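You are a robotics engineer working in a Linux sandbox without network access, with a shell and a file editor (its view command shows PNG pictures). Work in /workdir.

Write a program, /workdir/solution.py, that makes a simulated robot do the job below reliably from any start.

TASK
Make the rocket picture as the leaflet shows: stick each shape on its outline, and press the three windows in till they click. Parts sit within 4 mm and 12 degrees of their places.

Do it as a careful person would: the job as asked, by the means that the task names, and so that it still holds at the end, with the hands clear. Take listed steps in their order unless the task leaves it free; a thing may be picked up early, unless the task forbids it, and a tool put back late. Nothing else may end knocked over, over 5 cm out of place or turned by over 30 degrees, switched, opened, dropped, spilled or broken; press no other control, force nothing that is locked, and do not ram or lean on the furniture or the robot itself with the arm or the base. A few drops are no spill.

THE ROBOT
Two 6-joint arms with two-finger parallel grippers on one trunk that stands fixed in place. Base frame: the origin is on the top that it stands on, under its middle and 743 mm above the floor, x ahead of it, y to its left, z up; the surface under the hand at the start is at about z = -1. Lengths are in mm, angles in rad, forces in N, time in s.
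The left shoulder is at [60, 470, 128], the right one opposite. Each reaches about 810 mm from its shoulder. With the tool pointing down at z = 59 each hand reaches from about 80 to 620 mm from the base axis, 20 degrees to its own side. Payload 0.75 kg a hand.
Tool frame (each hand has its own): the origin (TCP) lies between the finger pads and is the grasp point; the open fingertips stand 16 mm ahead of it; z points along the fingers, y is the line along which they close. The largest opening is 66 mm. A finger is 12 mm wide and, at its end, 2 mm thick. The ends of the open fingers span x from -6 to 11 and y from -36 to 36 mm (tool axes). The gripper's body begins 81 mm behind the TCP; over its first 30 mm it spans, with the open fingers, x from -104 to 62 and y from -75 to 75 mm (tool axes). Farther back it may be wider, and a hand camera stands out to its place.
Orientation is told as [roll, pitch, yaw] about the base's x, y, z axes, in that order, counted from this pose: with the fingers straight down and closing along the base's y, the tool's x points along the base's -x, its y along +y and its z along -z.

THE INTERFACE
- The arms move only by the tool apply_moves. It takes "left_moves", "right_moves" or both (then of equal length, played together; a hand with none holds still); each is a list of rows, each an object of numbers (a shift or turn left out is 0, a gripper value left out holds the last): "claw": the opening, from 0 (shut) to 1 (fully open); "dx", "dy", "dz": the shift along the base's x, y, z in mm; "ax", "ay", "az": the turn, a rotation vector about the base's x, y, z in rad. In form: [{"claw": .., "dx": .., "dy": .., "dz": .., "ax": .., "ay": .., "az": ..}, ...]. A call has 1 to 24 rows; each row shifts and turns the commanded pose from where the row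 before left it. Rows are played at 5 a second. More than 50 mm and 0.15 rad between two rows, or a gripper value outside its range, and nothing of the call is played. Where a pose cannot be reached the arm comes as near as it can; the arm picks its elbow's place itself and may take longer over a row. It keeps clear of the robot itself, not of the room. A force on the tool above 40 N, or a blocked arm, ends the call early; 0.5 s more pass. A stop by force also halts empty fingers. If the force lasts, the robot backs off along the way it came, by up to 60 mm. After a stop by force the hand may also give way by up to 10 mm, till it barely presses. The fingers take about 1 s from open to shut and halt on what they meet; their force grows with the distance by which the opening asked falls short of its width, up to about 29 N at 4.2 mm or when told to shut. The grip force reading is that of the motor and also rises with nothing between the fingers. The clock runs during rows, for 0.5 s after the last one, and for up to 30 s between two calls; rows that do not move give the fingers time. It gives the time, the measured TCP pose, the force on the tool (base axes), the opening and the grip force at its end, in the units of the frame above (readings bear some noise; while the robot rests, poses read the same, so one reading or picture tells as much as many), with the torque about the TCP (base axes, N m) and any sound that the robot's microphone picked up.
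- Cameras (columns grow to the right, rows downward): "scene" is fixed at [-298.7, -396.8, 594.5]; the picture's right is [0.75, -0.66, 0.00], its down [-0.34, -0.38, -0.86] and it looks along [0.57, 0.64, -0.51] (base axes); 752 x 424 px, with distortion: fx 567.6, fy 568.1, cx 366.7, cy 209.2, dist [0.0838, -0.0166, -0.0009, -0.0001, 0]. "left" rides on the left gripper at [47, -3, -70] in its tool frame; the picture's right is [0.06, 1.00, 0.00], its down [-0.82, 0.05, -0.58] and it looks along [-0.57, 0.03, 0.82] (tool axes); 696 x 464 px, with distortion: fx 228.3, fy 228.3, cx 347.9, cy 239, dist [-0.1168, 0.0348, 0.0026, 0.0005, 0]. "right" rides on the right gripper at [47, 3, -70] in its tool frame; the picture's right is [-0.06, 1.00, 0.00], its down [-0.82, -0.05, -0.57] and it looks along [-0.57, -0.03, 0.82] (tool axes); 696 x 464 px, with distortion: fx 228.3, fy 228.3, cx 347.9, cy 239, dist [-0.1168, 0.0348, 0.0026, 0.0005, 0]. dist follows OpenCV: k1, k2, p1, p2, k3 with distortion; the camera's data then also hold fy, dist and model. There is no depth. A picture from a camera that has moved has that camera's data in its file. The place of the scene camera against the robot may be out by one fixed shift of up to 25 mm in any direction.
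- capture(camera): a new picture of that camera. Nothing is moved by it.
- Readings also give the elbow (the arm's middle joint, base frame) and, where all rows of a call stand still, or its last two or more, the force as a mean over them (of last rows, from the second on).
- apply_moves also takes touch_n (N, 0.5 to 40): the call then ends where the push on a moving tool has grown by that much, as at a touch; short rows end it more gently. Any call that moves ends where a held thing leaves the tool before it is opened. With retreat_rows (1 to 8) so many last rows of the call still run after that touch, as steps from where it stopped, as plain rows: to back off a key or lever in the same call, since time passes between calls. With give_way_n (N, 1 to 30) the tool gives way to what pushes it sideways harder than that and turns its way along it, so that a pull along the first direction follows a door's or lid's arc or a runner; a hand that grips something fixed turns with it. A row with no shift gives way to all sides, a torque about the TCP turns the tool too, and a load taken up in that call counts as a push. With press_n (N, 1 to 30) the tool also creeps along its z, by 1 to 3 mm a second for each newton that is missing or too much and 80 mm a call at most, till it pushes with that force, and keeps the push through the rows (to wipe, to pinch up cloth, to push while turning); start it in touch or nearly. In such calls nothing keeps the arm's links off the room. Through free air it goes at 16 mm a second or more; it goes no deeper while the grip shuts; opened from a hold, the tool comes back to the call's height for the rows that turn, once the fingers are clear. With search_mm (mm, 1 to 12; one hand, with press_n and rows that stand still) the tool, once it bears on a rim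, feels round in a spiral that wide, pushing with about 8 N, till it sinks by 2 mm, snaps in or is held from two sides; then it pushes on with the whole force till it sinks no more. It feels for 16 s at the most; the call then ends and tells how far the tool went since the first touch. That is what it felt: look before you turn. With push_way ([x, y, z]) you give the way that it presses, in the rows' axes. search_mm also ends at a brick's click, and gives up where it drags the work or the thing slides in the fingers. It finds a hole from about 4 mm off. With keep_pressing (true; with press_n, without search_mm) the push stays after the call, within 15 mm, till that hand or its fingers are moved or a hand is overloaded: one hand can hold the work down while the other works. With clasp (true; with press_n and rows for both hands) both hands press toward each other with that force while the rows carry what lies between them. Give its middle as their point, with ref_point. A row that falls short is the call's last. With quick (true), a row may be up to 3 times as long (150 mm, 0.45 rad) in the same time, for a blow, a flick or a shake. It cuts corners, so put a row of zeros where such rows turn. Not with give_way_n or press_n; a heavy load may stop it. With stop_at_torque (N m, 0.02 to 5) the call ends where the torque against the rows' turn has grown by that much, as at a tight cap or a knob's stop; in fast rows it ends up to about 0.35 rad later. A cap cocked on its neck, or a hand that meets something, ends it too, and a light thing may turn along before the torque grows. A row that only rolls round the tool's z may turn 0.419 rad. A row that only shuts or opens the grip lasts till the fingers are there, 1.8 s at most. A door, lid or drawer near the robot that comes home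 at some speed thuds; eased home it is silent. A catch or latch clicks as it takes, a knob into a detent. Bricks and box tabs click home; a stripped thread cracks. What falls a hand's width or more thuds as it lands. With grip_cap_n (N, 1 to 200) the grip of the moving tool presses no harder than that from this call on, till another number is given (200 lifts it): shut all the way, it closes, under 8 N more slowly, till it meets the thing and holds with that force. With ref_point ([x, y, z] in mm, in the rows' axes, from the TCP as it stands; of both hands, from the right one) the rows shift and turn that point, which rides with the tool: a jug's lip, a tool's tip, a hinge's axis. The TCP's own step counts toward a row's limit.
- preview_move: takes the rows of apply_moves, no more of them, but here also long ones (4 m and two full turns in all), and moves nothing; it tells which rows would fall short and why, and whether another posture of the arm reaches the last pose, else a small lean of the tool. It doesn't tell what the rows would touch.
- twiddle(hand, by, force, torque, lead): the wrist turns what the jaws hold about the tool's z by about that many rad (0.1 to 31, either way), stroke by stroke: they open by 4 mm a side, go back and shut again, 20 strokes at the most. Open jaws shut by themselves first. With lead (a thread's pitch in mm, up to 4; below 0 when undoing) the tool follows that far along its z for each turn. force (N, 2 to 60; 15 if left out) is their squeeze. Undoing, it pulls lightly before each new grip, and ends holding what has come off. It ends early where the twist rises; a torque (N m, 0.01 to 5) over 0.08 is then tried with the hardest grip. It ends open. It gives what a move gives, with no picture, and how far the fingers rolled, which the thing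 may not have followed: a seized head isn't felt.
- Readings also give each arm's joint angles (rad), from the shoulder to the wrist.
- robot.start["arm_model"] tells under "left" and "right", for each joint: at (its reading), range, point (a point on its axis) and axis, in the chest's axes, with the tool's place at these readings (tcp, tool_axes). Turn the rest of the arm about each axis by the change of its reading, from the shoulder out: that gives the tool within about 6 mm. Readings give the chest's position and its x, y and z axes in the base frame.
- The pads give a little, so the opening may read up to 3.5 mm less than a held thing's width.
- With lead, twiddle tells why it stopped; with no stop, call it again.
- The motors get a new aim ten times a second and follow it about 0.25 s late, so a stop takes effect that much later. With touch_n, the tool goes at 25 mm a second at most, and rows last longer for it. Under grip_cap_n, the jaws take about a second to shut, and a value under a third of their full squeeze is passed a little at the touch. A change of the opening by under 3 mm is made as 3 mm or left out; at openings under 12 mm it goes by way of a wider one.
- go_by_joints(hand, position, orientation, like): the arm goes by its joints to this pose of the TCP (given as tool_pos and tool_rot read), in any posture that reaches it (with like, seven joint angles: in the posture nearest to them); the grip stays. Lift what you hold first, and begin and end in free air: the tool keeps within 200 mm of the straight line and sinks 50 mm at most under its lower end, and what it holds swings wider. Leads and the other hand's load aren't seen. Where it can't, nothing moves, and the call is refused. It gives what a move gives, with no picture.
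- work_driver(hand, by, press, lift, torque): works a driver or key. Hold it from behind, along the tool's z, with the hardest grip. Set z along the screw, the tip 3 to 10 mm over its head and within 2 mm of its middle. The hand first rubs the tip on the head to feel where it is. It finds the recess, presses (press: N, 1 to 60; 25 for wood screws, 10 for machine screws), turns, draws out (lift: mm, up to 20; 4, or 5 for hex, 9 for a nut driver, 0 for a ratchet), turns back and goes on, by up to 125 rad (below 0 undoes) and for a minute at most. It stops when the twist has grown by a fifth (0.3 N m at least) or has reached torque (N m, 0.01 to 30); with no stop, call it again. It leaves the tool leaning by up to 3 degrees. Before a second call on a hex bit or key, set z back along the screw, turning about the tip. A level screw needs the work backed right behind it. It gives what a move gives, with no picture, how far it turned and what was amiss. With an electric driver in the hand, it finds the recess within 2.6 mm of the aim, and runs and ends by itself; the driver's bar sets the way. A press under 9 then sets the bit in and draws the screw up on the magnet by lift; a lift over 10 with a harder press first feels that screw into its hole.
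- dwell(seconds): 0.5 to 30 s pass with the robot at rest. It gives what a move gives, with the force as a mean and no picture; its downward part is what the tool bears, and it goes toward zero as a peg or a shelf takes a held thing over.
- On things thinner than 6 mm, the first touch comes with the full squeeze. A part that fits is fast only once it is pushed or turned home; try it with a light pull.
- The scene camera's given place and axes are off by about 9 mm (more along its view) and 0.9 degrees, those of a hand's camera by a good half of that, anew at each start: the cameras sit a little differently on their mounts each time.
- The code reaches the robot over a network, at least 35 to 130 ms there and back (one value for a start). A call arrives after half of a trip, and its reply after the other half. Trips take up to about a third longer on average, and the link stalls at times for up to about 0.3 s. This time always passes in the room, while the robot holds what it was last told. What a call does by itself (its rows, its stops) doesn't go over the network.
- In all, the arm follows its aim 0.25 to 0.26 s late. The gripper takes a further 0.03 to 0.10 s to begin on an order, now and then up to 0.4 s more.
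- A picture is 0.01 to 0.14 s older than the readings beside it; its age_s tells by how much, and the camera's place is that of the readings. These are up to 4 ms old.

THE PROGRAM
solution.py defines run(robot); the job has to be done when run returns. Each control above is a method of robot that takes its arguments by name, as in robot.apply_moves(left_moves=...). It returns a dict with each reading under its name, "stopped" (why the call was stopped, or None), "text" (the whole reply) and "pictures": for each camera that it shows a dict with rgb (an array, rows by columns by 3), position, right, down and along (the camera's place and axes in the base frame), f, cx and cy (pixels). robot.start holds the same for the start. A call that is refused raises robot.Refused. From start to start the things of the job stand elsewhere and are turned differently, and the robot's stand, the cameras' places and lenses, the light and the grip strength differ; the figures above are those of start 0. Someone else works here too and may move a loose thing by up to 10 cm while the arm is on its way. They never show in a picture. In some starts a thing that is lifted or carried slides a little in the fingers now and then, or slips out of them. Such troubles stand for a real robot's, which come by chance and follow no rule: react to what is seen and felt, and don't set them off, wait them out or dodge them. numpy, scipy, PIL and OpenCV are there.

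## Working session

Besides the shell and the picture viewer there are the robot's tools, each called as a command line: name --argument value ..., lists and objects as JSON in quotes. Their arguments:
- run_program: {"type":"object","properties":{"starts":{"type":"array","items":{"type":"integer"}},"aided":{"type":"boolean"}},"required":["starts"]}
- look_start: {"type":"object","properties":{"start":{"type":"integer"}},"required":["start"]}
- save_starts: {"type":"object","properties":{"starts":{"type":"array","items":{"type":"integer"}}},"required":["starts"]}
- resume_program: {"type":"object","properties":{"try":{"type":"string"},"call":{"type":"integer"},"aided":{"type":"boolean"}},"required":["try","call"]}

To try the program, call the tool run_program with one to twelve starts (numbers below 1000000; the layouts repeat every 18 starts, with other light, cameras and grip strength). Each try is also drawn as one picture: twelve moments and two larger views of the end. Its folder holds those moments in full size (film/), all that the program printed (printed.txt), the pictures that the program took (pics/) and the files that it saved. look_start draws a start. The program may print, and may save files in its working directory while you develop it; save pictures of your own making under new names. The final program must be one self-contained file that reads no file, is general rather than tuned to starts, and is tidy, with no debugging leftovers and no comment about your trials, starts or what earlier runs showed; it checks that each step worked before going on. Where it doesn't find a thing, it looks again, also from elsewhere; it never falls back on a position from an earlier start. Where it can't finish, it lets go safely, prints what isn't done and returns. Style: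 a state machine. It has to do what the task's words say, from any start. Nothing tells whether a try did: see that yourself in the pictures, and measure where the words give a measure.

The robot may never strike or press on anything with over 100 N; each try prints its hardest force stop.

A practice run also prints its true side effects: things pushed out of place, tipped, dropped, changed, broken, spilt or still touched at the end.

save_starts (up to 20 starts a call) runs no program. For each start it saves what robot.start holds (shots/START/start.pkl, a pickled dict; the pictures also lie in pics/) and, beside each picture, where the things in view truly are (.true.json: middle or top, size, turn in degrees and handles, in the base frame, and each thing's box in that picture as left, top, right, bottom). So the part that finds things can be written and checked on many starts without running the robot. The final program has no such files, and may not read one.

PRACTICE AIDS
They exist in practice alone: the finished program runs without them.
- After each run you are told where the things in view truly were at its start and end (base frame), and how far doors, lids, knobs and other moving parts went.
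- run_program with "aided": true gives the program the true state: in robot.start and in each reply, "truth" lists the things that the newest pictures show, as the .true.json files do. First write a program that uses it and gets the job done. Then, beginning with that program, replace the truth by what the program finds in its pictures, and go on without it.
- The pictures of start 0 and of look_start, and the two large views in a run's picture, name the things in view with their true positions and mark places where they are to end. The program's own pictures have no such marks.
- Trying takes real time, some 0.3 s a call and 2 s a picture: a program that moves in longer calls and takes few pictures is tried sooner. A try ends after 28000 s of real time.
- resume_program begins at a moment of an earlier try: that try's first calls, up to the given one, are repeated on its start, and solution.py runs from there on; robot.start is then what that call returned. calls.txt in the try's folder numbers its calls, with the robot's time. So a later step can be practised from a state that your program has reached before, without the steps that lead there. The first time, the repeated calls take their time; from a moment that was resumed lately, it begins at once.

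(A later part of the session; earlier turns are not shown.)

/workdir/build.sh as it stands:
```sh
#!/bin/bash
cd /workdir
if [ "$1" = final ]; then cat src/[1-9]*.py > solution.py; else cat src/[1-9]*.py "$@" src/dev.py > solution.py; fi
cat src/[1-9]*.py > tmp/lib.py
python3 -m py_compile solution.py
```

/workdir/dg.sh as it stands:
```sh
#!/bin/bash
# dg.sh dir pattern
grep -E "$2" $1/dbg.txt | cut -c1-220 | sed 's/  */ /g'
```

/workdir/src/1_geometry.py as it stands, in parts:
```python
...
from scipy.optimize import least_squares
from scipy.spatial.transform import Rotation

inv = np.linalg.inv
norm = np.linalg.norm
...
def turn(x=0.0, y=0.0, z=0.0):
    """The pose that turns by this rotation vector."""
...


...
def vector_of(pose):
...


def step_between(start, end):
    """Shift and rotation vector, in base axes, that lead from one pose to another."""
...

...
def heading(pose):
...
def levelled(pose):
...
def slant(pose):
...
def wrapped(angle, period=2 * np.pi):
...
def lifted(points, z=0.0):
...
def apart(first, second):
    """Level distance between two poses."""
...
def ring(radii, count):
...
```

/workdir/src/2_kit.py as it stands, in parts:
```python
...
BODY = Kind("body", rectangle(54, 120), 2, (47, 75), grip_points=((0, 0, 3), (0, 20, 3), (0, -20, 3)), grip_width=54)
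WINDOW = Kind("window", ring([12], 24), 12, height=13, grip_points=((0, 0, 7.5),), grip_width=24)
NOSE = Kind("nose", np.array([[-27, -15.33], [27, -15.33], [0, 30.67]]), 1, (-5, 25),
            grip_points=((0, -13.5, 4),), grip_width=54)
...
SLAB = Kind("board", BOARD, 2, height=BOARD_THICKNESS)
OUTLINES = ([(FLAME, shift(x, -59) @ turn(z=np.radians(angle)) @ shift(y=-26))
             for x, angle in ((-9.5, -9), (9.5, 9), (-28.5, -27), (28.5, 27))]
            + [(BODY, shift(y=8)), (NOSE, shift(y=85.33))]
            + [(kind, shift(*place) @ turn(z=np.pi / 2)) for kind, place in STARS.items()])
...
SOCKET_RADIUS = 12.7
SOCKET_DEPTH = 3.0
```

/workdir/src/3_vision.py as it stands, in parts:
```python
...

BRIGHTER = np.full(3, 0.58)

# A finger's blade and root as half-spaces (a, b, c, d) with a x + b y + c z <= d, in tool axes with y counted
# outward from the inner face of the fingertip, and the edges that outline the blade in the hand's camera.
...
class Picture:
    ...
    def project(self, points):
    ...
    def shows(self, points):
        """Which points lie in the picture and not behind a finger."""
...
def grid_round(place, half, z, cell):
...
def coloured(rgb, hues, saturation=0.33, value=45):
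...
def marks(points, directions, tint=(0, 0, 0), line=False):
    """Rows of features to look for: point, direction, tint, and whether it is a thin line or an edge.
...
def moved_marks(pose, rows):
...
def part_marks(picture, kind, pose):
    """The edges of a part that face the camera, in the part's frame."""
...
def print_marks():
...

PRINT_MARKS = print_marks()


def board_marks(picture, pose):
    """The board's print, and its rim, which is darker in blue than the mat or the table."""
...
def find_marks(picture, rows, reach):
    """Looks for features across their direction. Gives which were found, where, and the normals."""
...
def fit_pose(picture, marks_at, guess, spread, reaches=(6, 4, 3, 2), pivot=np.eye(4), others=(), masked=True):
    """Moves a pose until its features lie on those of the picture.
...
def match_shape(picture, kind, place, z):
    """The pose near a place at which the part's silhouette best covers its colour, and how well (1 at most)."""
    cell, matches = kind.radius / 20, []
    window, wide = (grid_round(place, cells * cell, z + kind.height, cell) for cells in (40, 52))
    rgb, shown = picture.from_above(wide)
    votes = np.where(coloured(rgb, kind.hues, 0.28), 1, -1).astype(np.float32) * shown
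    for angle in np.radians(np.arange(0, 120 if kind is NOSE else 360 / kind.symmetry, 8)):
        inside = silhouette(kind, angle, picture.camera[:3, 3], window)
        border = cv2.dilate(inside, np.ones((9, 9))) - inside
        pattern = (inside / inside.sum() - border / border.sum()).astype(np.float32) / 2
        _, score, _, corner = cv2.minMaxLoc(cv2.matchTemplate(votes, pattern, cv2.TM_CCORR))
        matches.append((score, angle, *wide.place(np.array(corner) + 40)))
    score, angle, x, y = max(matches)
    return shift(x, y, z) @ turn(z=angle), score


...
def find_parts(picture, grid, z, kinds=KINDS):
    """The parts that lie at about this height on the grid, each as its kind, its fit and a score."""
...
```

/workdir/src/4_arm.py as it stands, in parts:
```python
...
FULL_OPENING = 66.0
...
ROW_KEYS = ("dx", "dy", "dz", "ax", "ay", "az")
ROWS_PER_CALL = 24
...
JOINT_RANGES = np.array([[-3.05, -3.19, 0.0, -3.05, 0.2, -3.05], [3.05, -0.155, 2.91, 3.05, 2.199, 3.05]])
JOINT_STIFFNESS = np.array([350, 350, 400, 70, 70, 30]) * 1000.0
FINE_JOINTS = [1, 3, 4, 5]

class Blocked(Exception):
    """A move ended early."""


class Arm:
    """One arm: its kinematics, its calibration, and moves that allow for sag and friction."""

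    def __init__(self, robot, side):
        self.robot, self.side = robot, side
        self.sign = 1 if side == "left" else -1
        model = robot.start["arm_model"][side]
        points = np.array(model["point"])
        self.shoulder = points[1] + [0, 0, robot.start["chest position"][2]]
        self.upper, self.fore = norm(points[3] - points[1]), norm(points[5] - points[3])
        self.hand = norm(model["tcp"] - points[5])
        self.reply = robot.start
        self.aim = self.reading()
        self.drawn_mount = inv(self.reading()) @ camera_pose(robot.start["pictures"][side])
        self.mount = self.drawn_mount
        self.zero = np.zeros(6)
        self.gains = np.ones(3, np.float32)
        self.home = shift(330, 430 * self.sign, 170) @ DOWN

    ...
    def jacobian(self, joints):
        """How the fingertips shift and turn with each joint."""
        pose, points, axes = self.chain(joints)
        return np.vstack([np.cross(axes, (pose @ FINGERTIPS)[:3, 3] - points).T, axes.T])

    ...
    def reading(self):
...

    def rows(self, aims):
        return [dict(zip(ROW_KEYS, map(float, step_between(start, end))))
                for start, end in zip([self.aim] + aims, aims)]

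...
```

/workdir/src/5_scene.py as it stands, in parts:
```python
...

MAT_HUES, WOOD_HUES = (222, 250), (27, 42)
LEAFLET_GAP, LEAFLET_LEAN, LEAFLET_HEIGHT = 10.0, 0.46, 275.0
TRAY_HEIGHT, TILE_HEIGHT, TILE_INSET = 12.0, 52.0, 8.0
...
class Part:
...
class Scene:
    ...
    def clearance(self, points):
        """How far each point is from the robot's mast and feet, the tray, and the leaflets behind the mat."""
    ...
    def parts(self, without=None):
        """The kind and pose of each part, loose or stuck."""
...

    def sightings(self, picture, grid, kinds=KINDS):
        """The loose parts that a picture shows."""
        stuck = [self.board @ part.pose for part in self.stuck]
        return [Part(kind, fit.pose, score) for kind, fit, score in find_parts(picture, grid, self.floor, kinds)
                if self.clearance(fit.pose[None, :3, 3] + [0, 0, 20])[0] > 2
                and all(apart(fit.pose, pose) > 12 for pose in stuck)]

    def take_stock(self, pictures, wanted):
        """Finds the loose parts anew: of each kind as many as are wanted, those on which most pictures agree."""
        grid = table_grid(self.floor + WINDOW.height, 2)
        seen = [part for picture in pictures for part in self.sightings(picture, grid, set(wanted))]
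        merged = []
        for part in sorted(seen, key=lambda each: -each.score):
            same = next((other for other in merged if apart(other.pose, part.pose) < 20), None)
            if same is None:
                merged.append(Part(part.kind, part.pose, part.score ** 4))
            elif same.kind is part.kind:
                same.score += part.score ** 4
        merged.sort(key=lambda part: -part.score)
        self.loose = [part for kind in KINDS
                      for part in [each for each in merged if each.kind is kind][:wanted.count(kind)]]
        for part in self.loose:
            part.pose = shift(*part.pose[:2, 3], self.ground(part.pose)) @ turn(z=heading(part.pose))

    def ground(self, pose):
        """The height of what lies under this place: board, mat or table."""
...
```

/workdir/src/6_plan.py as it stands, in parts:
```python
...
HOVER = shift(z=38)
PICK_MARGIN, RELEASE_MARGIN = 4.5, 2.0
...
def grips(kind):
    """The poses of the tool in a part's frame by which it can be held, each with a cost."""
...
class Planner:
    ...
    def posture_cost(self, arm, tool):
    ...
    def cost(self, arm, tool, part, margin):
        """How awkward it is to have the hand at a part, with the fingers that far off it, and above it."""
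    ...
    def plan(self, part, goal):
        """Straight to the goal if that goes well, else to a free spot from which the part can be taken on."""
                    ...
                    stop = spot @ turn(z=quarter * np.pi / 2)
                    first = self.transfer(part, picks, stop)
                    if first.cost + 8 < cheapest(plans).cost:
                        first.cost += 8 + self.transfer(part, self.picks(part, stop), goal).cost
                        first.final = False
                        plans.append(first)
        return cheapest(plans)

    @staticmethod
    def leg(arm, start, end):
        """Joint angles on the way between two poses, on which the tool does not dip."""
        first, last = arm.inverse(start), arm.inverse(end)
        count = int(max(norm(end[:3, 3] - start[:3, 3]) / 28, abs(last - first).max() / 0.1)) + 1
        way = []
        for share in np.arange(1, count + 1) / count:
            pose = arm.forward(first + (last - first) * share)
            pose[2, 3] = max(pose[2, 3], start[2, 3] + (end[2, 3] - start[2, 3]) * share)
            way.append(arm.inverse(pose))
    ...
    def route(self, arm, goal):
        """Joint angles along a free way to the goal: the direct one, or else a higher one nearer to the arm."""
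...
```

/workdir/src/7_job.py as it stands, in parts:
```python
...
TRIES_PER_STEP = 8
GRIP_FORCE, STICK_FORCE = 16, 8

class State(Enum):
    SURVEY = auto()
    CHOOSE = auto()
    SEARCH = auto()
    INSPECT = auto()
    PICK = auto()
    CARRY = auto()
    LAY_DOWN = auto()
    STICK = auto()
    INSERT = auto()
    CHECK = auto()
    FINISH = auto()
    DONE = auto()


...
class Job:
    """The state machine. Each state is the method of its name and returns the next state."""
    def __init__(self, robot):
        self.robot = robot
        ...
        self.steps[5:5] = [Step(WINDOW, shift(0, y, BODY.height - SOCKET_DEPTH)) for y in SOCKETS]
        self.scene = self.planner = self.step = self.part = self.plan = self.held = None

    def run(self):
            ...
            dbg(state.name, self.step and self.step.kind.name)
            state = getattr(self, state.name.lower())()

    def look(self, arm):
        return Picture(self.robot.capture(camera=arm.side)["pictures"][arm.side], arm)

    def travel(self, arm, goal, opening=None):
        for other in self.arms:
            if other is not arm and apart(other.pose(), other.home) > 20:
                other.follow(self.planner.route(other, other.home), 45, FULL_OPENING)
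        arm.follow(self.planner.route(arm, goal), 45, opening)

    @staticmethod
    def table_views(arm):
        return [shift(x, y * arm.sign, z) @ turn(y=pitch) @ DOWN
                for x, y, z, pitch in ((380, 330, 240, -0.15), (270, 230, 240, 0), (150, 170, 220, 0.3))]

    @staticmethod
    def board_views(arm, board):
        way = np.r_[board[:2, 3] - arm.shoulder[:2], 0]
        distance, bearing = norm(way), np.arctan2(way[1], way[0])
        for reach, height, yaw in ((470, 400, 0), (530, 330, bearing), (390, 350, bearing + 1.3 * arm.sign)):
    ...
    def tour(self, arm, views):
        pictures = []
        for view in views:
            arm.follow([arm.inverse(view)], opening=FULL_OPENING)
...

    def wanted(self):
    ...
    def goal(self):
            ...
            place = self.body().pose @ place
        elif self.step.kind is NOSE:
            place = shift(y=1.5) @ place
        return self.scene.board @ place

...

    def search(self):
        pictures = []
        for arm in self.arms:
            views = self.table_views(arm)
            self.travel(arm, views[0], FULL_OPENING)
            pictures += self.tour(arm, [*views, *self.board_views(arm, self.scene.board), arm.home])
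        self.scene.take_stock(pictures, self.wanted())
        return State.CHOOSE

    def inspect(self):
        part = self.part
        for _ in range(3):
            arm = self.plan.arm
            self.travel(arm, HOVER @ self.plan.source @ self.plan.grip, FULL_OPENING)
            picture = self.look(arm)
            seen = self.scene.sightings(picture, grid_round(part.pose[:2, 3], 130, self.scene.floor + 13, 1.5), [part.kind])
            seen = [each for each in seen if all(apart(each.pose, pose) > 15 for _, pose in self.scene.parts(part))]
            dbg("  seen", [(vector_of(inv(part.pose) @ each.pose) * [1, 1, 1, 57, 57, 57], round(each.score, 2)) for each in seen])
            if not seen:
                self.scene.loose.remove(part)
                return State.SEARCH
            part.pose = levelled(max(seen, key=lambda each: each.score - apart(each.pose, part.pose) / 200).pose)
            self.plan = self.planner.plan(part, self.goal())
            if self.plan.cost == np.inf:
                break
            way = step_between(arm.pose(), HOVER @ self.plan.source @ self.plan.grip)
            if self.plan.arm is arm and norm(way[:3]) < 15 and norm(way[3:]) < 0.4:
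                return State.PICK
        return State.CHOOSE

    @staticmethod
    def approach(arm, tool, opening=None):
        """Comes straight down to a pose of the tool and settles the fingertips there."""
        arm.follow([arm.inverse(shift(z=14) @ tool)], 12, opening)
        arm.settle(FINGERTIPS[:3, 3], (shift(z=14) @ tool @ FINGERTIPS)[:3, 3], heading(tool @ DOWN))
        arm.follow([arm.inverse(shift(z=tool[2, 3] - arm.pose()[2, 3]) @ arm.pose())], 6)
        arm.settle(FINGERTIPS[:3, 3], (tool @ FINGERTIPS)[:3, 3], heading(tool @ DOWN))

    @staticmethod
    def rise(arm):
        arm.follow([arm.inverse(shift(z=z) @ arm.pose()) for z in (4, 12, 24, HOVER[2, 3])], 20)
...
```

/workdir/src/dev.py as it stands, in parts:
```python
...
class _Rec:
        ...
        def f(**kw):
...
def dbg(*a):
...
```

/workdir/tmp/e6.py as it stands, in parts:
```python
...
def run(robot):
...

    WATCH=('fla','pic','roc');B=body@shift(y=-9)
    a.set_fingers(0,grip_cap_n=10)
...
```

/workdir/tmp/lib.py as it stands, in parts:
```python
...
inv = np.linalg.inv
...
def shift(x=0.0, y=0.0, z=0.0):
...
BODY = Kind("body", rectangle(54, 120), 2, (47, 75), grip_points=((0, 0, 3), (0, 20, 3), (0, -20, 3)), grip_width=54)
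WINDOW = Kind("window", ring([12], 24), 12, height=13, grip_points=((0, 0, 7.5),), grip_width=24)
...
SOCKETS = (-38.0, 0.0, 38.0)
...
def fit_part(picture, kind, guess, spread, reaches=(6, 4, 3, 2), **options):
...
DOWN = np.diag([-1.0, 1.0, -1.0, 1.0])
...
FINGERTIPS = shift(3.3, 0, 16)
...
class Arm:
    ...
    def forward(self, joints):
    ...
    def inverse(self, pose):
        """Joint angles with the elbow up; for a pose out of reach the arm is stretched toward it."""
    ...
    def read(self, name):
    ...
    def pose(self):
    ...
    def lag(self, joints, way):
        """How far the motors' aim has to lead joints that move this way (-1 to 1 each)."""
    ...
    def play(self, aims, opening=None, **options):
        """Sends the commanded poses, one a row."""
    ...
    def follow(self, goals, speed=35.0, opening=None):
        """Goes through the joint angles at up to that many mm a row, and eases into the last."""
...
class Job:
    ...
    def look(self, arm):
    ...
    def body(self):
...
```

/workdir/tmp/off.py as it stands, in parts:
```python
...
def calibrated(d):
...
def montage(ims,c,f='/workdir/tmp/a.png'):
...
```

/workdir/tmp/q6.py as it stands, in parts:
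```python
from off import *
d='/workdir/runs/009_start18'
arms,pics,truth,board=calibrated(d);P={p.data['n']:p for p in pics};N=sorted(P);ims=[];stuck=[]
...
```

```bash
cd /workdir; ./dg.sh runs/013_start18 . | grep -v push
```

```text
[3] start p[361, 185, -2, -94] w[408, 182, 14, 43] w[371, 185, 15, 82] w[332, 188, 14, 32]
[3] 1.0
[5] 0 p[361, 185, -2, -94] r[370, 185, 5, -94] f[282, 227, 5, -121] f[275, 177, 5, -85] f[281, 203, 5, -102] f[279, 150, 5, -67]
[7] 8 [-0.6 2.9 -0.4] [-8.65 9.24 3.74]
[8] 14 [1.1 0.3 0.8] [-4.57 10.63 3.71]
[9] 20 [ 0.8 -0.2 0.4] [ 1.19 11.71 4.69]
[11] shoved p[360, 179, -2, -93] r[369, 179, 5, -93] f[281, 220, 5, -120] f[274, 170, 5, -84] f[280, 196, 5, -101] f[278, 143, 5, -66]
[19] pressed p[359, 179, -2, -93] r[369, 180, 5, -93] f[280, 220, 5, -120] f[274, 171, 5, -83] f[280, 196, 5, -101] f[278, 143, 5, -66]
[21] 8 [ 1.4 -2.2 0.5] [13.33 9.69 6.18]
[22] 14 [-0.1 -0.4 -0.5] [6.4 9.58 6.19]
[23] 20 [ 0.3 -0.9 0.6] [-0.28 9.96 6.01]
[25] shoved p[355, 189, -2, -96] r[364, 189, 5, -96] f[278, 234, 5, -123] f[269, 184, 5, -86] f[276, 209, 5, -103] f[272, 158, 5, -68]
[27] 8 [0.4 0.6 1.2] [-31.27 30.01 4.47]
[28] 14 [ 0.6 -0.9 -0.4] [-26.66 31.66 5.45]
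[29] 20 [-2.9 4.6 0.4] [-22.95 31.71 5.96]
[31] shoved p[357, 180, -2, -97] r[366, 180, 5, -97] f[281, 226, 5, -124] f[271, 177, 5, -87] f[279, 201, 5, -104] f[273, 150, 5, -69]
[31] real 53 cpu 1
```

```bash
cd /workdir && python3 - <<'E'
s=open('tmp/e6.py').read()
head=s[:s.index("    WATCH=('fla','pic','roc')")];cal=s[s.index("CAL='"):]
open('tmp/e7.py','w').write(head+'''
    tool=shift(*(body@shift(0,0,30))[:3,3])@DOWN@inv(FINGERTIPS);rng=np.random.default_rng(1)
    a.follow([a.inverse(tool)])
    def vis():
        p=job.look(a);f=fit_part(p,BODY,body,[3,3,1,.01,.01,.1],(6,4,2,2),others=[(WINDOW,body@shift(0,y,7)) for y in SOCKETS]);return (body@inv(f.pose)@p.tool@FINGERTIPS)[:3,3],(p.tool@FINGERTIPS)[:3,3]
    for name,back,shares in(('all',[12,-20,15,14,14,14],(1,1,.6,.3,.1,0,0)),('allfast',[12,-20,15,14,14,14],(1,1,.4,0,0)),('wrist',[0,0,0,14,14,0],(1,1,.6,.3,.1,0,0)),('wristfast',[0,0,0,14,14,0],(1,0)),('wristdither',[0,0,0,12,12,0],(1,-.8,.6,-.45,.3,-.2,.1,0))):
        back=np.array(back)/1e3;E=[]
        a.follow([a.inverse(shift(z=10)@tool),a.inverse(tool)]);
        for k in range(8):
            q=a.inverse(tool)+rng.uniform(-3e-3,3e-3,6)*(back!=0);way=-np.sign(back)
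            a.play([a.forward(q-a.zero+back*s+a.lag(q,way*(-1 if s==1 else 1)*(name!='wristdither'))) for s in shares]+[a.forward(q-a.zero+a.lag(q,0))])
            g=(a.forward(q)@FINGERTIPS)[:3,3];v,pt=vis();r=(a.pose()@FINGERTIPS)[:3,3];E.append(np.r_[r-g,v-g,v-r,v-pt])
        dbg(name,'mean',np.mean(E,0)[:6],'sd read/vis/vis-read/vis-pic',np.std(E,0))
'''+cal)
E
./build.sh tmp/e7.py
```

```text
(no output)
```

resume_program --try "009_start18" --call 361 --aided true

```text
start 18: the program ran to its end; ended at 705 s after 89 calls; force stops 0; side effects: none; picture: runs/014_start18/film.png
truly, at the start (base frame, mm): picture board middle [360.0, 184.0, -2.0], turned -94.0 degrees; rocket body middle [367.0, 362.0, 1.0], turned -60.0 degrees; nose cone middle [455.0, -9.0, 1.0], turned -115.0 degrees; flame shape middle [189.0, 193.0, -1.0], turned 14.0 degrees; flame shape middle [266.0, 408.0, 1.0], turned -37.0 degrees; flame shape middle [193.0, -18.0, 1.0], turned 127.0 degrees; flame shape middle [90.0, 27.0, -1.0], turned -136.0 degrees; star shape middle [335.0, -48.0, 1.0], turned 81.0 degrees; star shape middle [458.0, 561.0, -1.0], turned -80.0 degrees; star shape middle [82.0, 127.0, -1.0], turned 25.0 degrees; star shape middle [486.0, 411.0, 1.0], turned 127.0 degrees; window disc middle [394.0, -105.0, 2.0], turned 16.0 degrees; window disc middle [339.0, -164.0, 1.0], turned 89.0 degrees; window disc middle [315.0, 45.0, 2.0], turned 25.0 degrees; letter tile middle [322.0, -217.0, 21.0], turned -94.0 degrees; letter tile middle [237.0, -211.0, 21.0], turned -94.0 degrees
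truly, at the end (base frame, mm): picture board middle [361.0, 185.0, -2.0], turned -94.0 degrees; rocket body middle [370.0, 185.0, 5.0], turned -94.0 degrees; nose cone middle [455.0, -9.0, 1.0], turned -115.0 degrees; flame shape middle [282.0, 227.0, 5.0], turned -121.0 degrees; flame shape middle [275.0, 177.0, 5.0], turned -85.0 degrees; flame shape middle [281.0, 203.0, 5.0], turned -102.0 degrees; flame shape middle [279.0, 150.0, 5.0], turned -67.0 degrees; star shape middle [335.0, -48.0, 1.0], turned 81.0 degrees; star shape middle [458.0, 561.0, -1.0], turned -80.0 degrees; star shape middle [82.0, 127.0, -1.0], turned 25.0 degrees; star shape middle [486.0, 411.0, 1.0], turned 127.0 degrees; window disc middle [408.0, 182.0, 14.0], turned 43.0 degrees; window disc middle [371.0, 185.0, 15.0], turned 82.0 degrees; window disc middle [332.0, 188.0, 14.0], turned 32.0 degrees; letter tile middle [313.0, -341.0, 21.0], turned -94.0 degrees; letter stand middle [303.0, -554.0, 33.0], turned -94.0 degrees
```

```bash
cd /workdir; ./dg.sh runs/014_start18 . | grep -v push
```

```text
[3] start p[361, 185, -2, -94] w[408, 182, 14, 43] w[371, 185, 15, 82] w[332, 188, 14, 32]
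[3] 1.0
[21] all mean [-0.38 0.38 -0.61 -0.49 0.04 -0. ] sd read/vis/vis-read/vis-pic [0.79 0.99 0.48 0.71 0.91 0.44 0.11 0.15 0.08 0.11 0.16 0.15]
[38] allfast mean [-1.05 0.26 -0.6 -1.04 -0.22 -0.01] sd read/vis/vis-read/vis-pic [0.74 0.73 0.25 0.64 0.64 0.27 0.14 0.16 0.08 0.14 0.2 0.11]
[55] wrist mean [ 0.06 0.26 -0.15 -0.15 -0.15 0.45] sd read/vis/vis-read/vis-pic [0.36 0.29 0.09 0.33 0.3 0.07 0.13 0.09 0.02 0.09 0.1 0.07]
[72] wristfast mean [-0.59 0.68 -0.13 -0.71 0.34 0.59] sd read/vis/vis-read/vis-pic [0.5 0.67 0.1 0.48 0.73 0.02 0.09 0.09 0.12 0.13 0.1 0.09]
[89] wristdither mean [-0.33 0.15 0.32 -0.49 -0.24 0.9 ] sd read/vis/vis-read/vis-pic [0.55 0.51 0.13 0.51 0.5 0.09 0.08 0.07 0.1 0.07 0.13 0.15]
[89] real 80 cpu 2
```

```bash
cd /workdir && python3 - <<'E'
s=open('src/4_arm.py').read()
s=s.replace("np.array([350, 350, 400, 70, 70, 30]) * 1000.0","np.array([240, 240, 270, 70, 70, 30]) * 1000.0")
s=s.replace("        self.zero = np.zeros(6)\n","        self.zero, self.load = np.zeros(6), np.zeros(6)\n        self.sounds = []\n")
s=s.replace('''class Blocked(Exception):
    """A move ended early."""
''','''class Blocked(Exception):
    """A move ended early or fell short."""


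def fingertips(tool):
    return (tool @ FINGERTIPS)[:3, 3]
''').replace("(pose @ FINGERTIPS)[:3, 3] - points","fingertips(pose) - points")
s=s[:s.index("    def rows(self, aims):")]+'''    def aim_for(self, joints, way):
        return self.forward(joints - self.zero + self.lag(joints, way))

    def play(self, aims, opening=None, **options):
        """Commands these poses, one a row, or in more rows where the step is too long for one."""
        rows = []
        for start, end in zip([self.aim] + aims, aims):
            step = step_between(start, end)
            count = int(max(norm(step[:3]) / 48, norm(step[3:]) / 0.145)) + 1
            rows += [dict(zip(ROW_KEYS, map(float, step / count))) for _ in range(count)]
        if opening is not None:
            rows[0]["claw"] = float(np.clip(opening / FULL_OPENING, 0, 1))
        for first in range(0, len(rows), ROWS_PER_CALL):
            self.reply = self.robot.apply_moves(**{f"{self.side}_moves": rows[first:first + ROWS_PER_CALL]}, **options)
            self.sounds.append(str(self.reply.get("heard", "")))
            if self.reply["stopped"]:
                self.aim = self.reading()
                raise Blocked(self.reply["stopped"])
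        self.aim = aims[-1]

    def follow(self, goals, speed=35.0, opening=None):
        """Goes through the joint angles at up to that many mm a row, and eases into the last."""
        aims, start = [], self.joints()
        for goal in goals:
            change = goal - start
            rates = [self.jacobian(start + change * share) @ change for share in (0, 0.5, 1)]
            count = int(max(max(norm(rate[:3]) / speed, norm(rate[3:]) / 0.12) for rate in rates)) + 1
            shares = list(np.arange(1, count + 1) / count)
            if goal is goals[-1]:
                shares[-1:] = 1 - 0.4 / count, 1 - 0.12 / count, 1, 1
            aims += [self.aim_for(start + change * share, np.tanh(change / 0.003)) for share in shares]
            start = goal
        self.load = np.zeros(6)
        self.play(aims + [self.aim_for(start, 0)], opening)

    def descend(self, goal, tolerance, opening=None):
        """Comes straight down to a pose, and again with a corrected aim while the fingertips are farther off."""
        aim = goal
        for _ in range(3):
            self.follow([self.inverse(shift(z=11) @ aim), self.inverse(aim)], 5, opening)
            error = fingertips(goal) - fingertips(self.pose())
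            dbg("  descend", error)
            if norm(error) < tolerance:
                break
            aim = shift(*np.clip(0.7 * error, -2, 2)) @ aim
        if norm(error) > 4:
            raise Blocked("the hand is held up")

    def rise(self, height):
        self.follow([self.inverse(shift(z=height * share) @ self.pose()) for share in (0.05, 0.15, 0.3, 0.6, 1)], 20)

    def line_up(self, goal, tolerance):
        """Sets the wrist so that lowering the shoulder alone brings the fingertips to the goal.

        The joints stick in small moves, so each correction is made from a little way back.
        """
        trim = np.zeros(6)
        for attempt in range(7):
            joints, change = self.joints(), np.zeros(6)
            error = np.r_[fingertips(goal) - fingertips(self.pose()), step_between(self.pose(), goal)[5]]
            change[FINE_JOINTS] = np.linalg.solve(self.jacobian(joints)[np.ix_([0, 1, 2, 5], FINE_JOINTS)], error)
            change[1] = 0
            dbg("  line", (self.jacobian(joints) @ change)[:2])
            if norm((self.jacobian(joints) @ change)[:2]) < tolerance + 0.04 * attempt:
                return
            trim += 0.4 * change * (attempt > 0)
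            way = np.tanh(change / 0.001)
            self.play([self.aim_for(joints + change + trim - 0.01 * way * back, way * lead)
                       for back, lead in ((1, -1), (1, -1), (0.6, 1), (0.3, 1), (0.1, 1), (0, 1), (0, 1), (0, 0))])

    def lower(self, distance, force):
        """Lowers the shoulder, and bears straight down on what the tool meets. Tells how far it sank."""
        joints, height = self.joints(), fingertips(self.pose())[2]
        levers = -self.jacobian(joints)[2]
        start = self.inverse(self.aim)
        end = start - self.load
        end[1] = (joints - self.zero + self.lag(joints, np.sign(force)))[1] + distance / levers[1]
        self.load = force * levers / JOINT_STIFFNESS
        self.play([self.forward(start + (end + self.load - start) * share) for share in (0.3, 0.5, 0.7, 0.85, 1, 1, 1)])
        dbg("  lower", round(distance, 1), force, self.read("mean force"), fingertips(self.pose()) - fingertips(self.forward(joints)))
        return height - fingertips(self.pose())[2]

    def touch_down(self, goal):
        """Lowers the tool until it rests lightly on something at about the goal's height."""
        self.lower(fingertips(self.pose())[2] - fingertips(goal)[2], 2)
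        for _ in range(4):
            if self.lower(0, 4) < 0.8:
                break

    def bearing(self):
        """The force with which the tool presses down, after a move that ended at rest."""
        return self.read("mean force")[2]

    def set_fingers(self, opening, **options):
        self.play([self.aim] * 6, opening, **options)

    def holds(self, kind):
        return abs(self.read("opening") - kind.grip_width + 1) < 5 and self.read("finger_force") > 4

    def anchor(self):
        """Commands the pose that is read, so that the commanded pose is known. Needs free air."""
        pose = self.reading()
        try:
            self.reply = self.robot.go_by_joints(hand=self.side, position=self.read("tool_pos").tolist(),
                                                 orientation=self.read("tool_rot").tolist())
        except self.robot.Refused:
            dbg("  anchor refused")
            return
        self.aim = pose


'''
open('src/4_arm.py','w').write(s)

s=open('src/3_vision.py').read()
s=s.replace('''    votes = np.where(coloured(rgb, kind.hues, 0.28), 1, -1).astype(np.float32) * shown
    for angle in np.radians(np.arange(0, 120 if kind is NOSE else 360 / kind.symmetry, 8)):''','''    mask = (rgb.max(2) < 115) & ~coloured(rgb, MAT_HUES, 0.2) if kind is SLAB else coloured(rgb, kind.hues, 0.28)
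    votes = np.where(mask, 1, -1).astype(np.float32) * shown
    for angle in np.arange(0, 2 * np.pi / (3 if kind is NOSE else kind.symmetry), min(0.14, 8 / kind.radius)):''')
s=s.replace("BRIGHTER = np.full(3, 0.58)\n","BRIGHTER = np.full(3, 0.58)\nMAT_HUES, WOOD_HUES = (222, 250), (27, 42)\n")
s=s.rstrip('\n')+'''


def apex_up(picture, pose):
    """The nose's pose with its tip, whose angle is a degree wider than the other two, the right way round."""
    eye, bearings = picture.camera[:3, 3], []
    for start, end in zip(NOSE.outline, np.roll(NOSE.outline, -1, 0)):
        side = marks(lifted(np.linspace(start, end, 54)[4:-4], NOSE.height),
                     np.tile([*(end - start) / norm(end - start), 0], (46, 1)), NOSE.tint)
        rows = moved_marks(pose, side)
        found, spots, normals = find_marks(picture, rows, 4)
        found &= picture.shows(rows[:, :3])
        pixels = picture.project(rows[:, :3])
        inward = picture.project(rows[:, :3] + np.cross([0, 0, 1], rows[:, 3:6])) - pixels
        offsets = ((spots - pixels) * normals).sum(1) / (inward * normals).sum(1)
        slope = theilslopes(offsets[found], (rows[:, :3] @ rows[0, 3:6])[found])[0] if found.sum() > 10 else 0
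        bearings.append(np.arctan2(*(end - start)[::-1]) + slope)
    angles = np.pi - wrapped(np.roll(bearings, -2) - np.roll(bearings, -1))
    dbg("  apex", np.degrees(angles), np.degrees(np.arctan2(norm((eye - pose[:3, 3])[:2]), eye[2] - pose[2, 3])))
    return pose @ turn(z=2 * np.pi / 3 * angles.argmax())


'''
open('src/3_vision.py','w').write(s)
s=open('src/1_geometry.py').read()
s=s.replace("import Rotation\n","import Rotation\nfrom scipy.stats import theilslopes\n")
open('src/1_geometry.py','w').write(s)

s=open('src/5_scene.py').read()
s=s.replace("MAT_HUES, WOOD_HUES = (222, 250), (27, 42)\n","")
a=s.index("    def sightings(");b=s.index("    def take_stock(")
s=s[:a]+'''    def sightings(self, picture, grid, z, kinds):
        """The loose parts that a picture shows at about this height."""
        return [Part(kind, fit.pose, score) for kind, fit, score in find_parts(picture, grid, z, kinds)
                if self.clearance(fit.pose[None, :3, 3] + [0, 0, 20])[0] > 2
                and all(apart(fit.pose, self.board @ part.pose) > 12 for part in self.stuck if part.kind is kind)]

    def update(self, picture, place):
        """Takes over the poses of the loose parts that a picture shows round a place. Gives those parts."""
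        grid = grid_round(place[:2, 3], 150, place[2, 3] + WINDOW.height, 1.5)
        seen = self.sightings(picture, grid, place[2, 3], {part.kind for part in self.loose})
        pairs = [(part, new) for part in self.loose for new in seen if part.kind is new.kind
                 and apart(part.pose, new.pose) < (200 if new.score > 0.62 else 20)]
        matched = []
        for part, new in sorted(pairs, key=lambda pair: apart(pair[0].pose, pair[1].pose)):
            if part not in matched and all(apart(new.pose, other.pose) > 12 for other in matched):
                dbg("  seen", part.kind.name, vector_of(inv(part.pose) @ new.pose) * [1, 1, 1, 57, 57, 57], round(new.score, 2))
                part.pose = levelled(new.pose)
                matched.append(part)
        return matched

'''+s[b:]
s=s.replace("self.sightings(picture, grid, set(wanted))","self.sightings(picture, grid, self.floor, set(wanted))")
open('src/5_scene.py','w').write(s)

s=open('src/6_plan.py').read()
s=s.replace('''    @staticmethod
    def leg(''','''    def best_pose(self, options):
        """The arm and the pose of the tool that go best together, of poses that each come with a cost."""
        return min(((self.posture_cost(arm, tool) + extra + (apart(arm.pose(), arm.home) < 20), arm, tool)
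                    for tool, extra in options for arm in self.arms), key=lambda option: option[0])

    def overhead(self, place, height):
        """An arm and a pose with the camera as straight above the place as it gets."""
        mount = shift(*-self.arms[0].drawn_mount[:3, 3] * [1, 0, 1])
        return self.best_pose([(shift(*place[:3, 3]) @ turn(z=yaw) @ turn(x=roll, y=lean) @ shift(z=height)
                                @ turn(y=0.2) @ DOWN @ mount, 40 * np.hypot(roll, lean))
                               for yaw in np.arange(-3, 3.1, 0.5)
                               for roll, lean in ((0, 0), (0.25, 0), (-0.25, 0), (0, -0.25), (0, -0.5))])[1:]

    def pressing(self, place):
        """An arm and a pose with the fingertips on the place, as upright as they get."""
        return self.best_pose([(shift(*place[:3, 3]) @ turn(z=yaw) @ turn(x=roll) @ DOWN @ inv(FINGERTIPS), 30 * abs(roll))
                               for yaw in np.arange(-3, 3.1, 0.5) for roll in (0, 0.2, -0.2, 0.4, -0.4)])[1:]

    @staticmethod
    def leg(''')
open('src/6_plan.py','w').write(s)

s=open('src/7_job.py').read()
s=s.replace("GRIP_FORCE, STICK_FORCE = 16, 8","GRIP_FORCE, STICK_FORCE, CLICK_FORCE = 22, 10, 31\nPLACE_TOLERANCE, TURN_TOLERANCE = 3.0, np.radians(7)")
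s=s.replace("    INSERT = auto()\n","    INSERT = auto()\n    PRESS = auto()\n").replace("    CHECK = auto()\n","    CHECK = auto()\n    RECOVER = auto()\n")
s=s.replace('''        self.scene = self.planner = self.step = self.part = self.plan = self.held = None
''','''        self.arm = self.arms[0]
        self.scene = self.planner = self.step = self.part = self.plan = self.held = None
        self.mishaps = 0
''')
s=s.replace('''            state = getattr(self, state.name.lower())()
''','''            try:
                state = getattr(self, state.name.lower())()
            except (Blocked, self.robot.Refused) as reason:
                print(f"Stopped in {state.name}: {reason}")
                dbg("!! stopped", reason)
                self.mishaps += 1
                state = State.RECOVER if self.mishaps < 15 else State.DONE
''')
a=s.index("    def travel(");b=s.index("    @staticmethod\n    def table_views")
s=s[:a]+'''    def travel(self, arm, goal, opening=None):
        """Brings one hand to a pose above the table, once the other is out of its way."""
        for other in self.arms:
            if other is not arm and apart(other.pose(), other.home) > 20:
                self.arm = other
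                other.follow(self.planner.route(other, other.home), 45, FULL_OPENING)
        self.arm = arm
        if apart(arm.pose(), arm.home) < 20 and self.held is None:
            arm.anchor()
        arm.follow(self.planner.route(arm, goal), 45, opening)
        dbg("  travel", step_between(arm.pose(), goal) * [1, 1, 1, 57, 57, 57])
        if norm(fingertips(arm.pose()) - fingertips(goal)) > 15:
            raise Blocked("the hand fell short")

'''+s[b:]
s=s.replace("        pictures = []\n        for view in views:","        self.arm, pictures = arm, []\n        for view in views:")
s=s.replace('''        elif self.step.kind is NOSE:
            place = shift(y=1.5) @ place
''','''        elif self.step.kind is BODY:
            place = shift(y=-0.5) @ place
        elif self.step.kind is NOSE:
            place = shift(y=np.clip(self.body().pose[1, 3] - BODY_PLACE[1, 3] + 1, 0, 2.2)) @ place
''')
s=s[:s.index("    def search(self):")]+'''    def search(self):
        pictures = []
        swing = shift(30 * np.sin(2 * self.step.tries), 60 * np.cos(2 * self.step.tries))
        for arm in self.arms:
            views = [swing @ view for view in self.table_views(arm)]
            self.travel(arm, views[0], FULL_OPENING)
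            pictures += self.tour(arm, [*views, *self.board_views(arm, swing @ self.scene.board), arm.home])
        self.scene.take_stock(pictures, self.wanted())
        return State.CHOOSE

    def sight_part(self, arm, view):
        """Looks for the chosen part from a pose. Gives the picture if it shows the part."""
        self.travel(arm, view, FULL_OPENING)
        picture = self.look(arm)
        return picture if self.part in self.scene.update(picture, self.part.pose) else None

    def look_round(self):
        for height in (220, 330):
            if self.sight_part(*self.planner.overhead(self.part.pose, height)):
                self.part.pose[2, 3] = self.scene.ground(self.part.pose)
                return State.CHOOSE
        return State.SEARCH

    def inspect(self):
        part = self.part
        if part.kind is NOSE:
            picture = self.sight_part(*self.planner.overhead(part.pose, 140))
            if picture is None or apart(part.pose, self.plan.source) > 18:
                return State.LOOK_ROUND
            part.pose = apex_up(picture, part.pose)
            self.plan = self.planner.plan(part, self.goal())
        for _ in range(3):
            if self.plan.cost == np.inf:
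                break
            before = part.pose
            if not self.sight_part(self.plan.arm, HOVER @ self.plan.source @ self.plan.grip):
                return State.LOOK_ROUND
            if part.kind is NOSE:
                if apart(part.pose, before) > 10:
                    break
                part.pose = part.pose @ turn(z=2 * np.pi / 3 * round(heading(inv(part.pose) @ before) * 1.5 / np.pi))
            self.plan = self.planner.plan(part, self.goal())
            if self.plan.arm is self.arm:
                way = step_between(self.arm.pose(), HOVER @ self.plan.source @ self.plan.grip)
                if norm(way[:3]) < 15 and norm(way[3:]) < 0.4:
                    return State.PICK
        return State.CHOOSE

    def pick(self):
        arm, kind = self.arm, self.part.kind
        opening = kind.grip_width + 2 * PICK_MARGIN
        arm.descend(self.plan.source @ self.plan.grip, 1.2 if kind is NOSE else 1.8, opening)
        arm.set_fingers(0, grip_cap_n=GRIP_FORCE)
        dbg("  grip", arm.read("opening"), arm.read("finger_force"), round(slant(self.plan.grip @ DOWN), 1))
        if arm.holds(kind):
            self.held = inv(arm.pose()) @ self.plan.source
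            self.held[1, 3] = inv(self.plan.grip)[1, 3]
        else:
            arm.set_fingers(opening)
        arm.rise(HOVER[2, 3])
        return State.CHOOSE if self.held is None else State.CARRY

    def sight_held(self, picture):
        """Finds how the part lies between the fingers, where it may have slid."""
        def attempts(slides, spread):
            return [fit_part(picture, self.part.kind, picture.tool @ shift(x, 0, z) @ self.held, spread, (6, 4, 3, 2, 2))
                    for x, z in slides]

        fit = max(attempts([(0, 0), (2.5, 0), (-2.5, 0)], [2, 2, 0.5, 0.015, 0.015, 0.1]), key=lambda each: each.share - each.misfit)
        if fit.share < 0.75:
            loose = attempts([(x, z) for x in (-7, -3.5, 0, 3.5, 7) for z in (0, 3)], [3, 3, 2, 0.1, 0.1, 0.2])
            dbg("  loose fit", round(fit.share, 2), max(each.share for each in loose))
            fit = max([fit] + loose, key=lambda each: each.share + 0.12 * (each is fit))
        dbg("  held", vector_of(inv(picture.tool @ self.held) @ fit.pose) * [1, 1, 1, 57, 57, 57], fit.count, round(fit.share, 2), picture.opening)
        if fit.share > 0.5:
            self.held = inv(picture.tool) @ fit.pose
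        return fit.share > 0.5

    def sight_board(self, picture, guess=None):
        """Corrects the board's pose, most exactly under the hand."""
        guess = self.scene.board if guess is None else guess
        pivot = shift(*carry(inv(guess), picture.tool[:3, 3])[:2])
        others = self.scene.parts(self.part) + [
            (self.part.kind, self.part.pose if self.held is None else picture.tool @ self.held)]
        for reaches in ((9, 6, 4, 2, 2), (24, 16, 10, 6, 4, 2, 2)):
            fit = fit_pose(picture, lambda pose: board_marks(picture, pose), guess,
                           [reaches[0] / 2, reaches[0] / 2, 2, 0.004, 0.004, reaches[0] / 400], reaches, pivot, others)
            dbg("  board", vector_of(inv(self.scene.board @ pivot) @ fit.pose @ pivot) * [1, 1, 1, 57, 57, 57], fit.count, round(fit.share, 2))
            if fit.share > 0.7 and fit.count > 25:
                self.scene.board = levelled(fit.pose @ pivot) @ inv(pivot)
                return True
        return False

    def find_board(self):
        for height in (300, 360):
            self.travel(*self.planner.overhead(self.scene.board, height), FULL_OPENING)
            picture = self.look(self.arm)
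            board = self.scene.board
            guess, _ = match_shape(picture, SLAB, board[:2, 3], board[2, 3] - SLAB.height)
            guess = max((guess @ twin @ shift(z=SLAB.height) for twin in SLAB.twins), key=lambda pose: pose[0] @ board[0])
            if self.sight_board(picture, guess):
                break
        return State.CHOOSE

    def sight_body(self, picture):
        """Corrects the board's pose by the body, whose holes the windows have to meet."""
        body = self.body()
        others = [(kind, pose) for kind, pose in self.scene.parts(self.part) if kind is not BODY]
        fit = fit_pose(picture, lambda pose: np.vstack([part_marks(picture, BODY, pose), SOCKET_MARKS]),
                       self.scene.board @ body.pose, [1, 1, 0.7, 0.004, 0.004, 0.01], (4, 3, 2, 2),
                       others=others + [(WINDOW, picture.tool @ self.held)])
        dbg("  body", vector_of(inv(self.scene.board @ body.pose) @ fit.pose) * [1, 1, 1, 57, 57, 57], fit.count, round(fit.share, 2))
        if fit.share > 0.6:
            self.scene.board = levelled(fit.pose @ self.step.place) @ inv(body.pose @ self.step.place)

    def put_back(self):
        self.plan.goal = self.plan.source
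        self.travel(self.arm, HOVER @ self.plan.goal @ self.plan.grip)
        return State.LAY_DOWN

    def carry(self):
        twin = inv(self.goal()) @ self.plan.goal
        self.travel(self.arm, shift(z=28) @ self.plan.goal @ self.plan.grip)
        if not self.arm.holds(self.part.kind):
            return State.RECOVER
        picture = self.look(self.arm)
        seen = self.sight_held(picture)
        if not self.plan.final:
            return State.LAY_DOWN
        self.board_lost = not self.sight_board(picture)
        if self.board_lost or not seen:
            return State.PUT_BACK
        if self.part.kind is WINDOW:
            self.sight_body(picture)
        self.plan.goal = self.goal() @ twin
        return State.INSERT if self.part.kind is WINDOW else State.STICK

    def let_go(self):
        arm = self.arm
        arm.lower(0, 0)
        self.part.pose = levelled(arm.pose() @ self.held)
        self.held = None
        arm.set_fingers(self.part.kind.grip_width + 2 * RELEASE_MARGIN)
        arm.rise(HOVER[2, 3])

    def lay_down(self):
        tool = self.plan.goal @ inv(self.held)
        self.arm.descend(shift(z=4) @ tool, 4)
        self.arm.touch_down(tool)
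        self.let_go()
        self.part.pose[2, 3] = self.scene.ground(self.part.pose)
        return State.FIND_BOARD if self.board_lost else State.CHOOSE

    def stick(self):
        arm, tool = self.arm, self.plan.goal @ inv(self.held)
        arm.descend(self.plan.goal @ shift(0, 2 * (self.part.kind is NOSE), 3.5) @ inv(self.held), 3)
        arm.line_up(tool, 0.7)
        arm.touch_down(tool)
        for force in (STICK_FORCE, 1.6 * STICK_FORCE):
            arm.lower(0, force)
            if arm.bearing() > 0.8 * STICK_FORCE:
                break
        dbg("  landed", fingertips(arm.pose()) - fingertips(tool))
        self.let_go()
        return State.CHECK

    def insert(self):
        arm, tool = self.arm, self.plan.goal @ inv(self.held)
        arm.descend(shift(z=SOCKET_DEPTH + 2.5) @ tool, 2.5)
        arm.line_up(shift(z=SOCKET_DEPTH) @ tool, 0.3)
        dbg(self.look(arm) and "")
        arm.touch_down(tool)
        dbg("  landed", fingertips(arm.pose()) - fingertips(tool))
        dbg(self.look(arm) and "")
        self.let_go()
        return State.CHECK

    def check(self):
        part = self.part
        self.arm.set_fingers(FULL_OPENING)
        picture = self.look(self.arm)
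        self.sight_board(picture)
        fit = max((fit_part(picture, part.kind, guess, [3, 3, 0.7, 0.01, 0.01, 0.1], (6, 4, 2, 2),
                            others=[each for each in self.scene.parts(part) if each[0] is WINDOW])
                   for guess in (self.goal(), part.pose)), key=lambda each: each.share)
        error = inv(self.goal()) @ fit.pose
        twist = abs(wrapped(heading(error), 2 * np.pi / part.kind.symmetry)) * (part.kind is not WINDOW)
        dbg("  placed", error[:3, 3], round(np.degrees(twist), 1), fit.count, round(fit.share, 2))
        part.pose = levelled(fit.pose)
        if fit.share < 0.45 or norm(error[:3, 3]) > PLACE_TOLERANCE or twist > TURN_TOLERANCE:
            return State.CHOOSE
        return State.PRESS if part.kind is WINDOW else State.TICK_OFF

    def press(self):
        arm, tool = self.planner.pressing(self.goal() @ shift(z=WINDOW.height))
        self.travel(arm, shift(z=30) @ tool, 0)
        arm.descend(shift(z=5) @ tool, 3)
        arm.line_up(tool, 1.5)
        arm.sounds.clear()
        arm.touch_down(tool)
        for force in range(12, 55, 6):
            if clicked(arm) or arm.bearing() > CLICK_FORCE:
                break
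            arm.lower(0, force)
        arm.lower(0, 0)
        arm.rise(30)
        return State.TICK_OFF if clicked(arm) else State.CHOOSE

    def tick_off(self):
        self.scene.loose.remove(self.part)
        self.scene.stuck.append(Part(self.part.kind, inv(self.scene.board) @ self.part.pose))
        self.step.done = True
        self.arm.anchor()
        return State.CHOOSE

    def recover(self):
        arm = self.arm
        arm.rise(20)
        arm.anchor()
        if self.scene is None:
            return State.SURVEY
        if self.held is None:
            return State.CHOOSE
        if arm.read("opening") > 5:
            return State.PUT_BACK
        self.part.pose = levelled(arm.pose() @ self.held)
        self.part.pose[2, 3] = self.scene.ground(self.part.pose)
        self.held = None
        return State.LOOK_ROUND

    def finish(self):
        self.travel(self.arm, self.arm.home, FULL_OPENING)
        print("Not done:", [kind.name for kind in self.wanted()])
        return State.DONE


def clicked(arm):
    return any(word in sound for sound in arm.sounds for word in ("snap", "click"))


def run(robot):
    Job(robot).run()
'''
s=s.replace("    INSPECT = auto()\n","    LOOK_ROUND = auto()\n    FIND_BOARD = auto()\n    INSPECT = auto()\n").replace("    LAY_DOWN = auto()\n","    PUT_BACK = auto()\n    LAY_DOWN = auto()\n").replace("    RECOVER = auto()\n","    TICK_OFF = auto()\n    RECOVER = auto()\n").replace("        self.mishaps = 0\n","        self.mishaps, self.board_lost = 0, False\n")
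open('src/7_job.py','w').write(s)
s=open('src/2_kit.py').read()
s=s.replace("OUTLINES = (","BODY_PLACE = shift(y=8)\nOUTLINES = (").replace("(BODY, shift(y=8))","(BODY, BODY_PLACE)").replace("(0, 0, 7.5)","(0, 0, 6)")
open('src/2_kit.py','w').write(s)
s=open('src/3_vision.py').read()
s=s.replace("PRINT_MARKS = print_marks()\n","""PRINT_MARKS = print_marks()
SOCKET_MARKS = np.vstack([marks(lifted(ring([SOCKET_RADIUS], 36) + [0, y], BODY.height),
                                lifted(ring([1], 36) @ [[0, -1], [1, 0]]), BRIGHTER) for y in SOCKETS])
""")
open('src/3_vision.py','w').write(s)
E
cd tmp; cat > q7.py <<'E'
from off import *
import off
off.dbg=print
d='/workdir/runs/009_start18'
arms,pics,truth,board=calibrated(d);P={p.data['n']:p for p in pics};N=sorted(P);ims=[]
def show(p,rows,im,k=3):
    ok,sp,_=find_marks(p,rows,2)
    for q,s,o,t in zip(p.project(rows[:,:3]),p.shows(rows[:,:3]),ok,sp):
        if s: cv2.circle(im,(int((q[0]+.5)*k),int((q[1]+.5)*k)),1,(0,255,255) if o and norm(q-t)<1 else (255,0,0),-1)
for n,pitch in ((231,0),(294,0),(339,.4)):
    p=P[n];G=[g for g,_ in grips(WINDOW)];g=min(G,key=lambda g:slant(p.tool@inv(g)))
    f=fit_part(p,WINDOW,p.tool@inv(g)@shift(z=-1.5),[2,2,.5,.015,.015,.1],(8,6,4,3,2,2))
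    b=fit_part(p,BODY,board@shift(y=10),[2,2,1,.004,.004,.02],(8,6,4,2),others=[(WINDOW,f.pose)])
    b2=fit_pose(p,lambda q:SOCKET_MARKS,b.pose,[1,1,.01,.0004,.0004,.01],(3,2,2),others=[(WINDOW,f.pose)]+[(WINDOW,b.pose@shift(0,y,7)) for y in SOCKETS[:(231,294,339).index(n)]]);print(f.share,b.share,b2.share,vector_of(inv(b.pose)@b2.pose))
    im=cv2.resize(p.rgb*1.4,None,fx=3,fy=3,interpolation=cv2.INTER_CUBIC);show(p,moved_marks(f.pose,part_marks(p,WINDOW,f.pose)),im);show(p,moved_marks(b.pose,SOCKET_MARKS),im);ims.append(im[380:800,850:1270])
montage(ims,3)
for n in N:
    if 361<n<380 or n==402:
        p=P[n];z=board[2,3]-4*(n<400)
        for k,f,s in find_parts(p,grid_round(p.tool[:2,3],100,z+13,1.5),z,[NOSE]): print(n,s,np.degrees(heading(apex_up(p,levelled(f.pose)))))
E
timeout 100 python3 q7.py
```

```text
0.5409836065573771 0.8018018018018018 0.8048780487804879 [ 0.26 -0.45 -0.   -0.    0.    0.  ]
0.5873015873015873 1.0 0.8076923076923077 [ 0.19 -0.4  -0.   -0.    0.    0.  ]
0.5161290322580645 1.0 0.9629629629629629 [-0.05 -0.71 -0.   -0.   -0.    0.  ]
  apex [59.92 59.44 60.64] 30.372784953901576
364 0.8778330683708191 125.25279450037715
  apex [60.06 60.2  59.74] 32.99549339149728
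367 0.9024293422698975 5.243586520338631
  apex [59.82 59.74 60.44] 47.09907102988429
378 0.836866991777046 125.29496589056473
  apex [60.2  59.97 59.83] 36.07405433493299
402 0.6961445643170046 145.96894754773416
```

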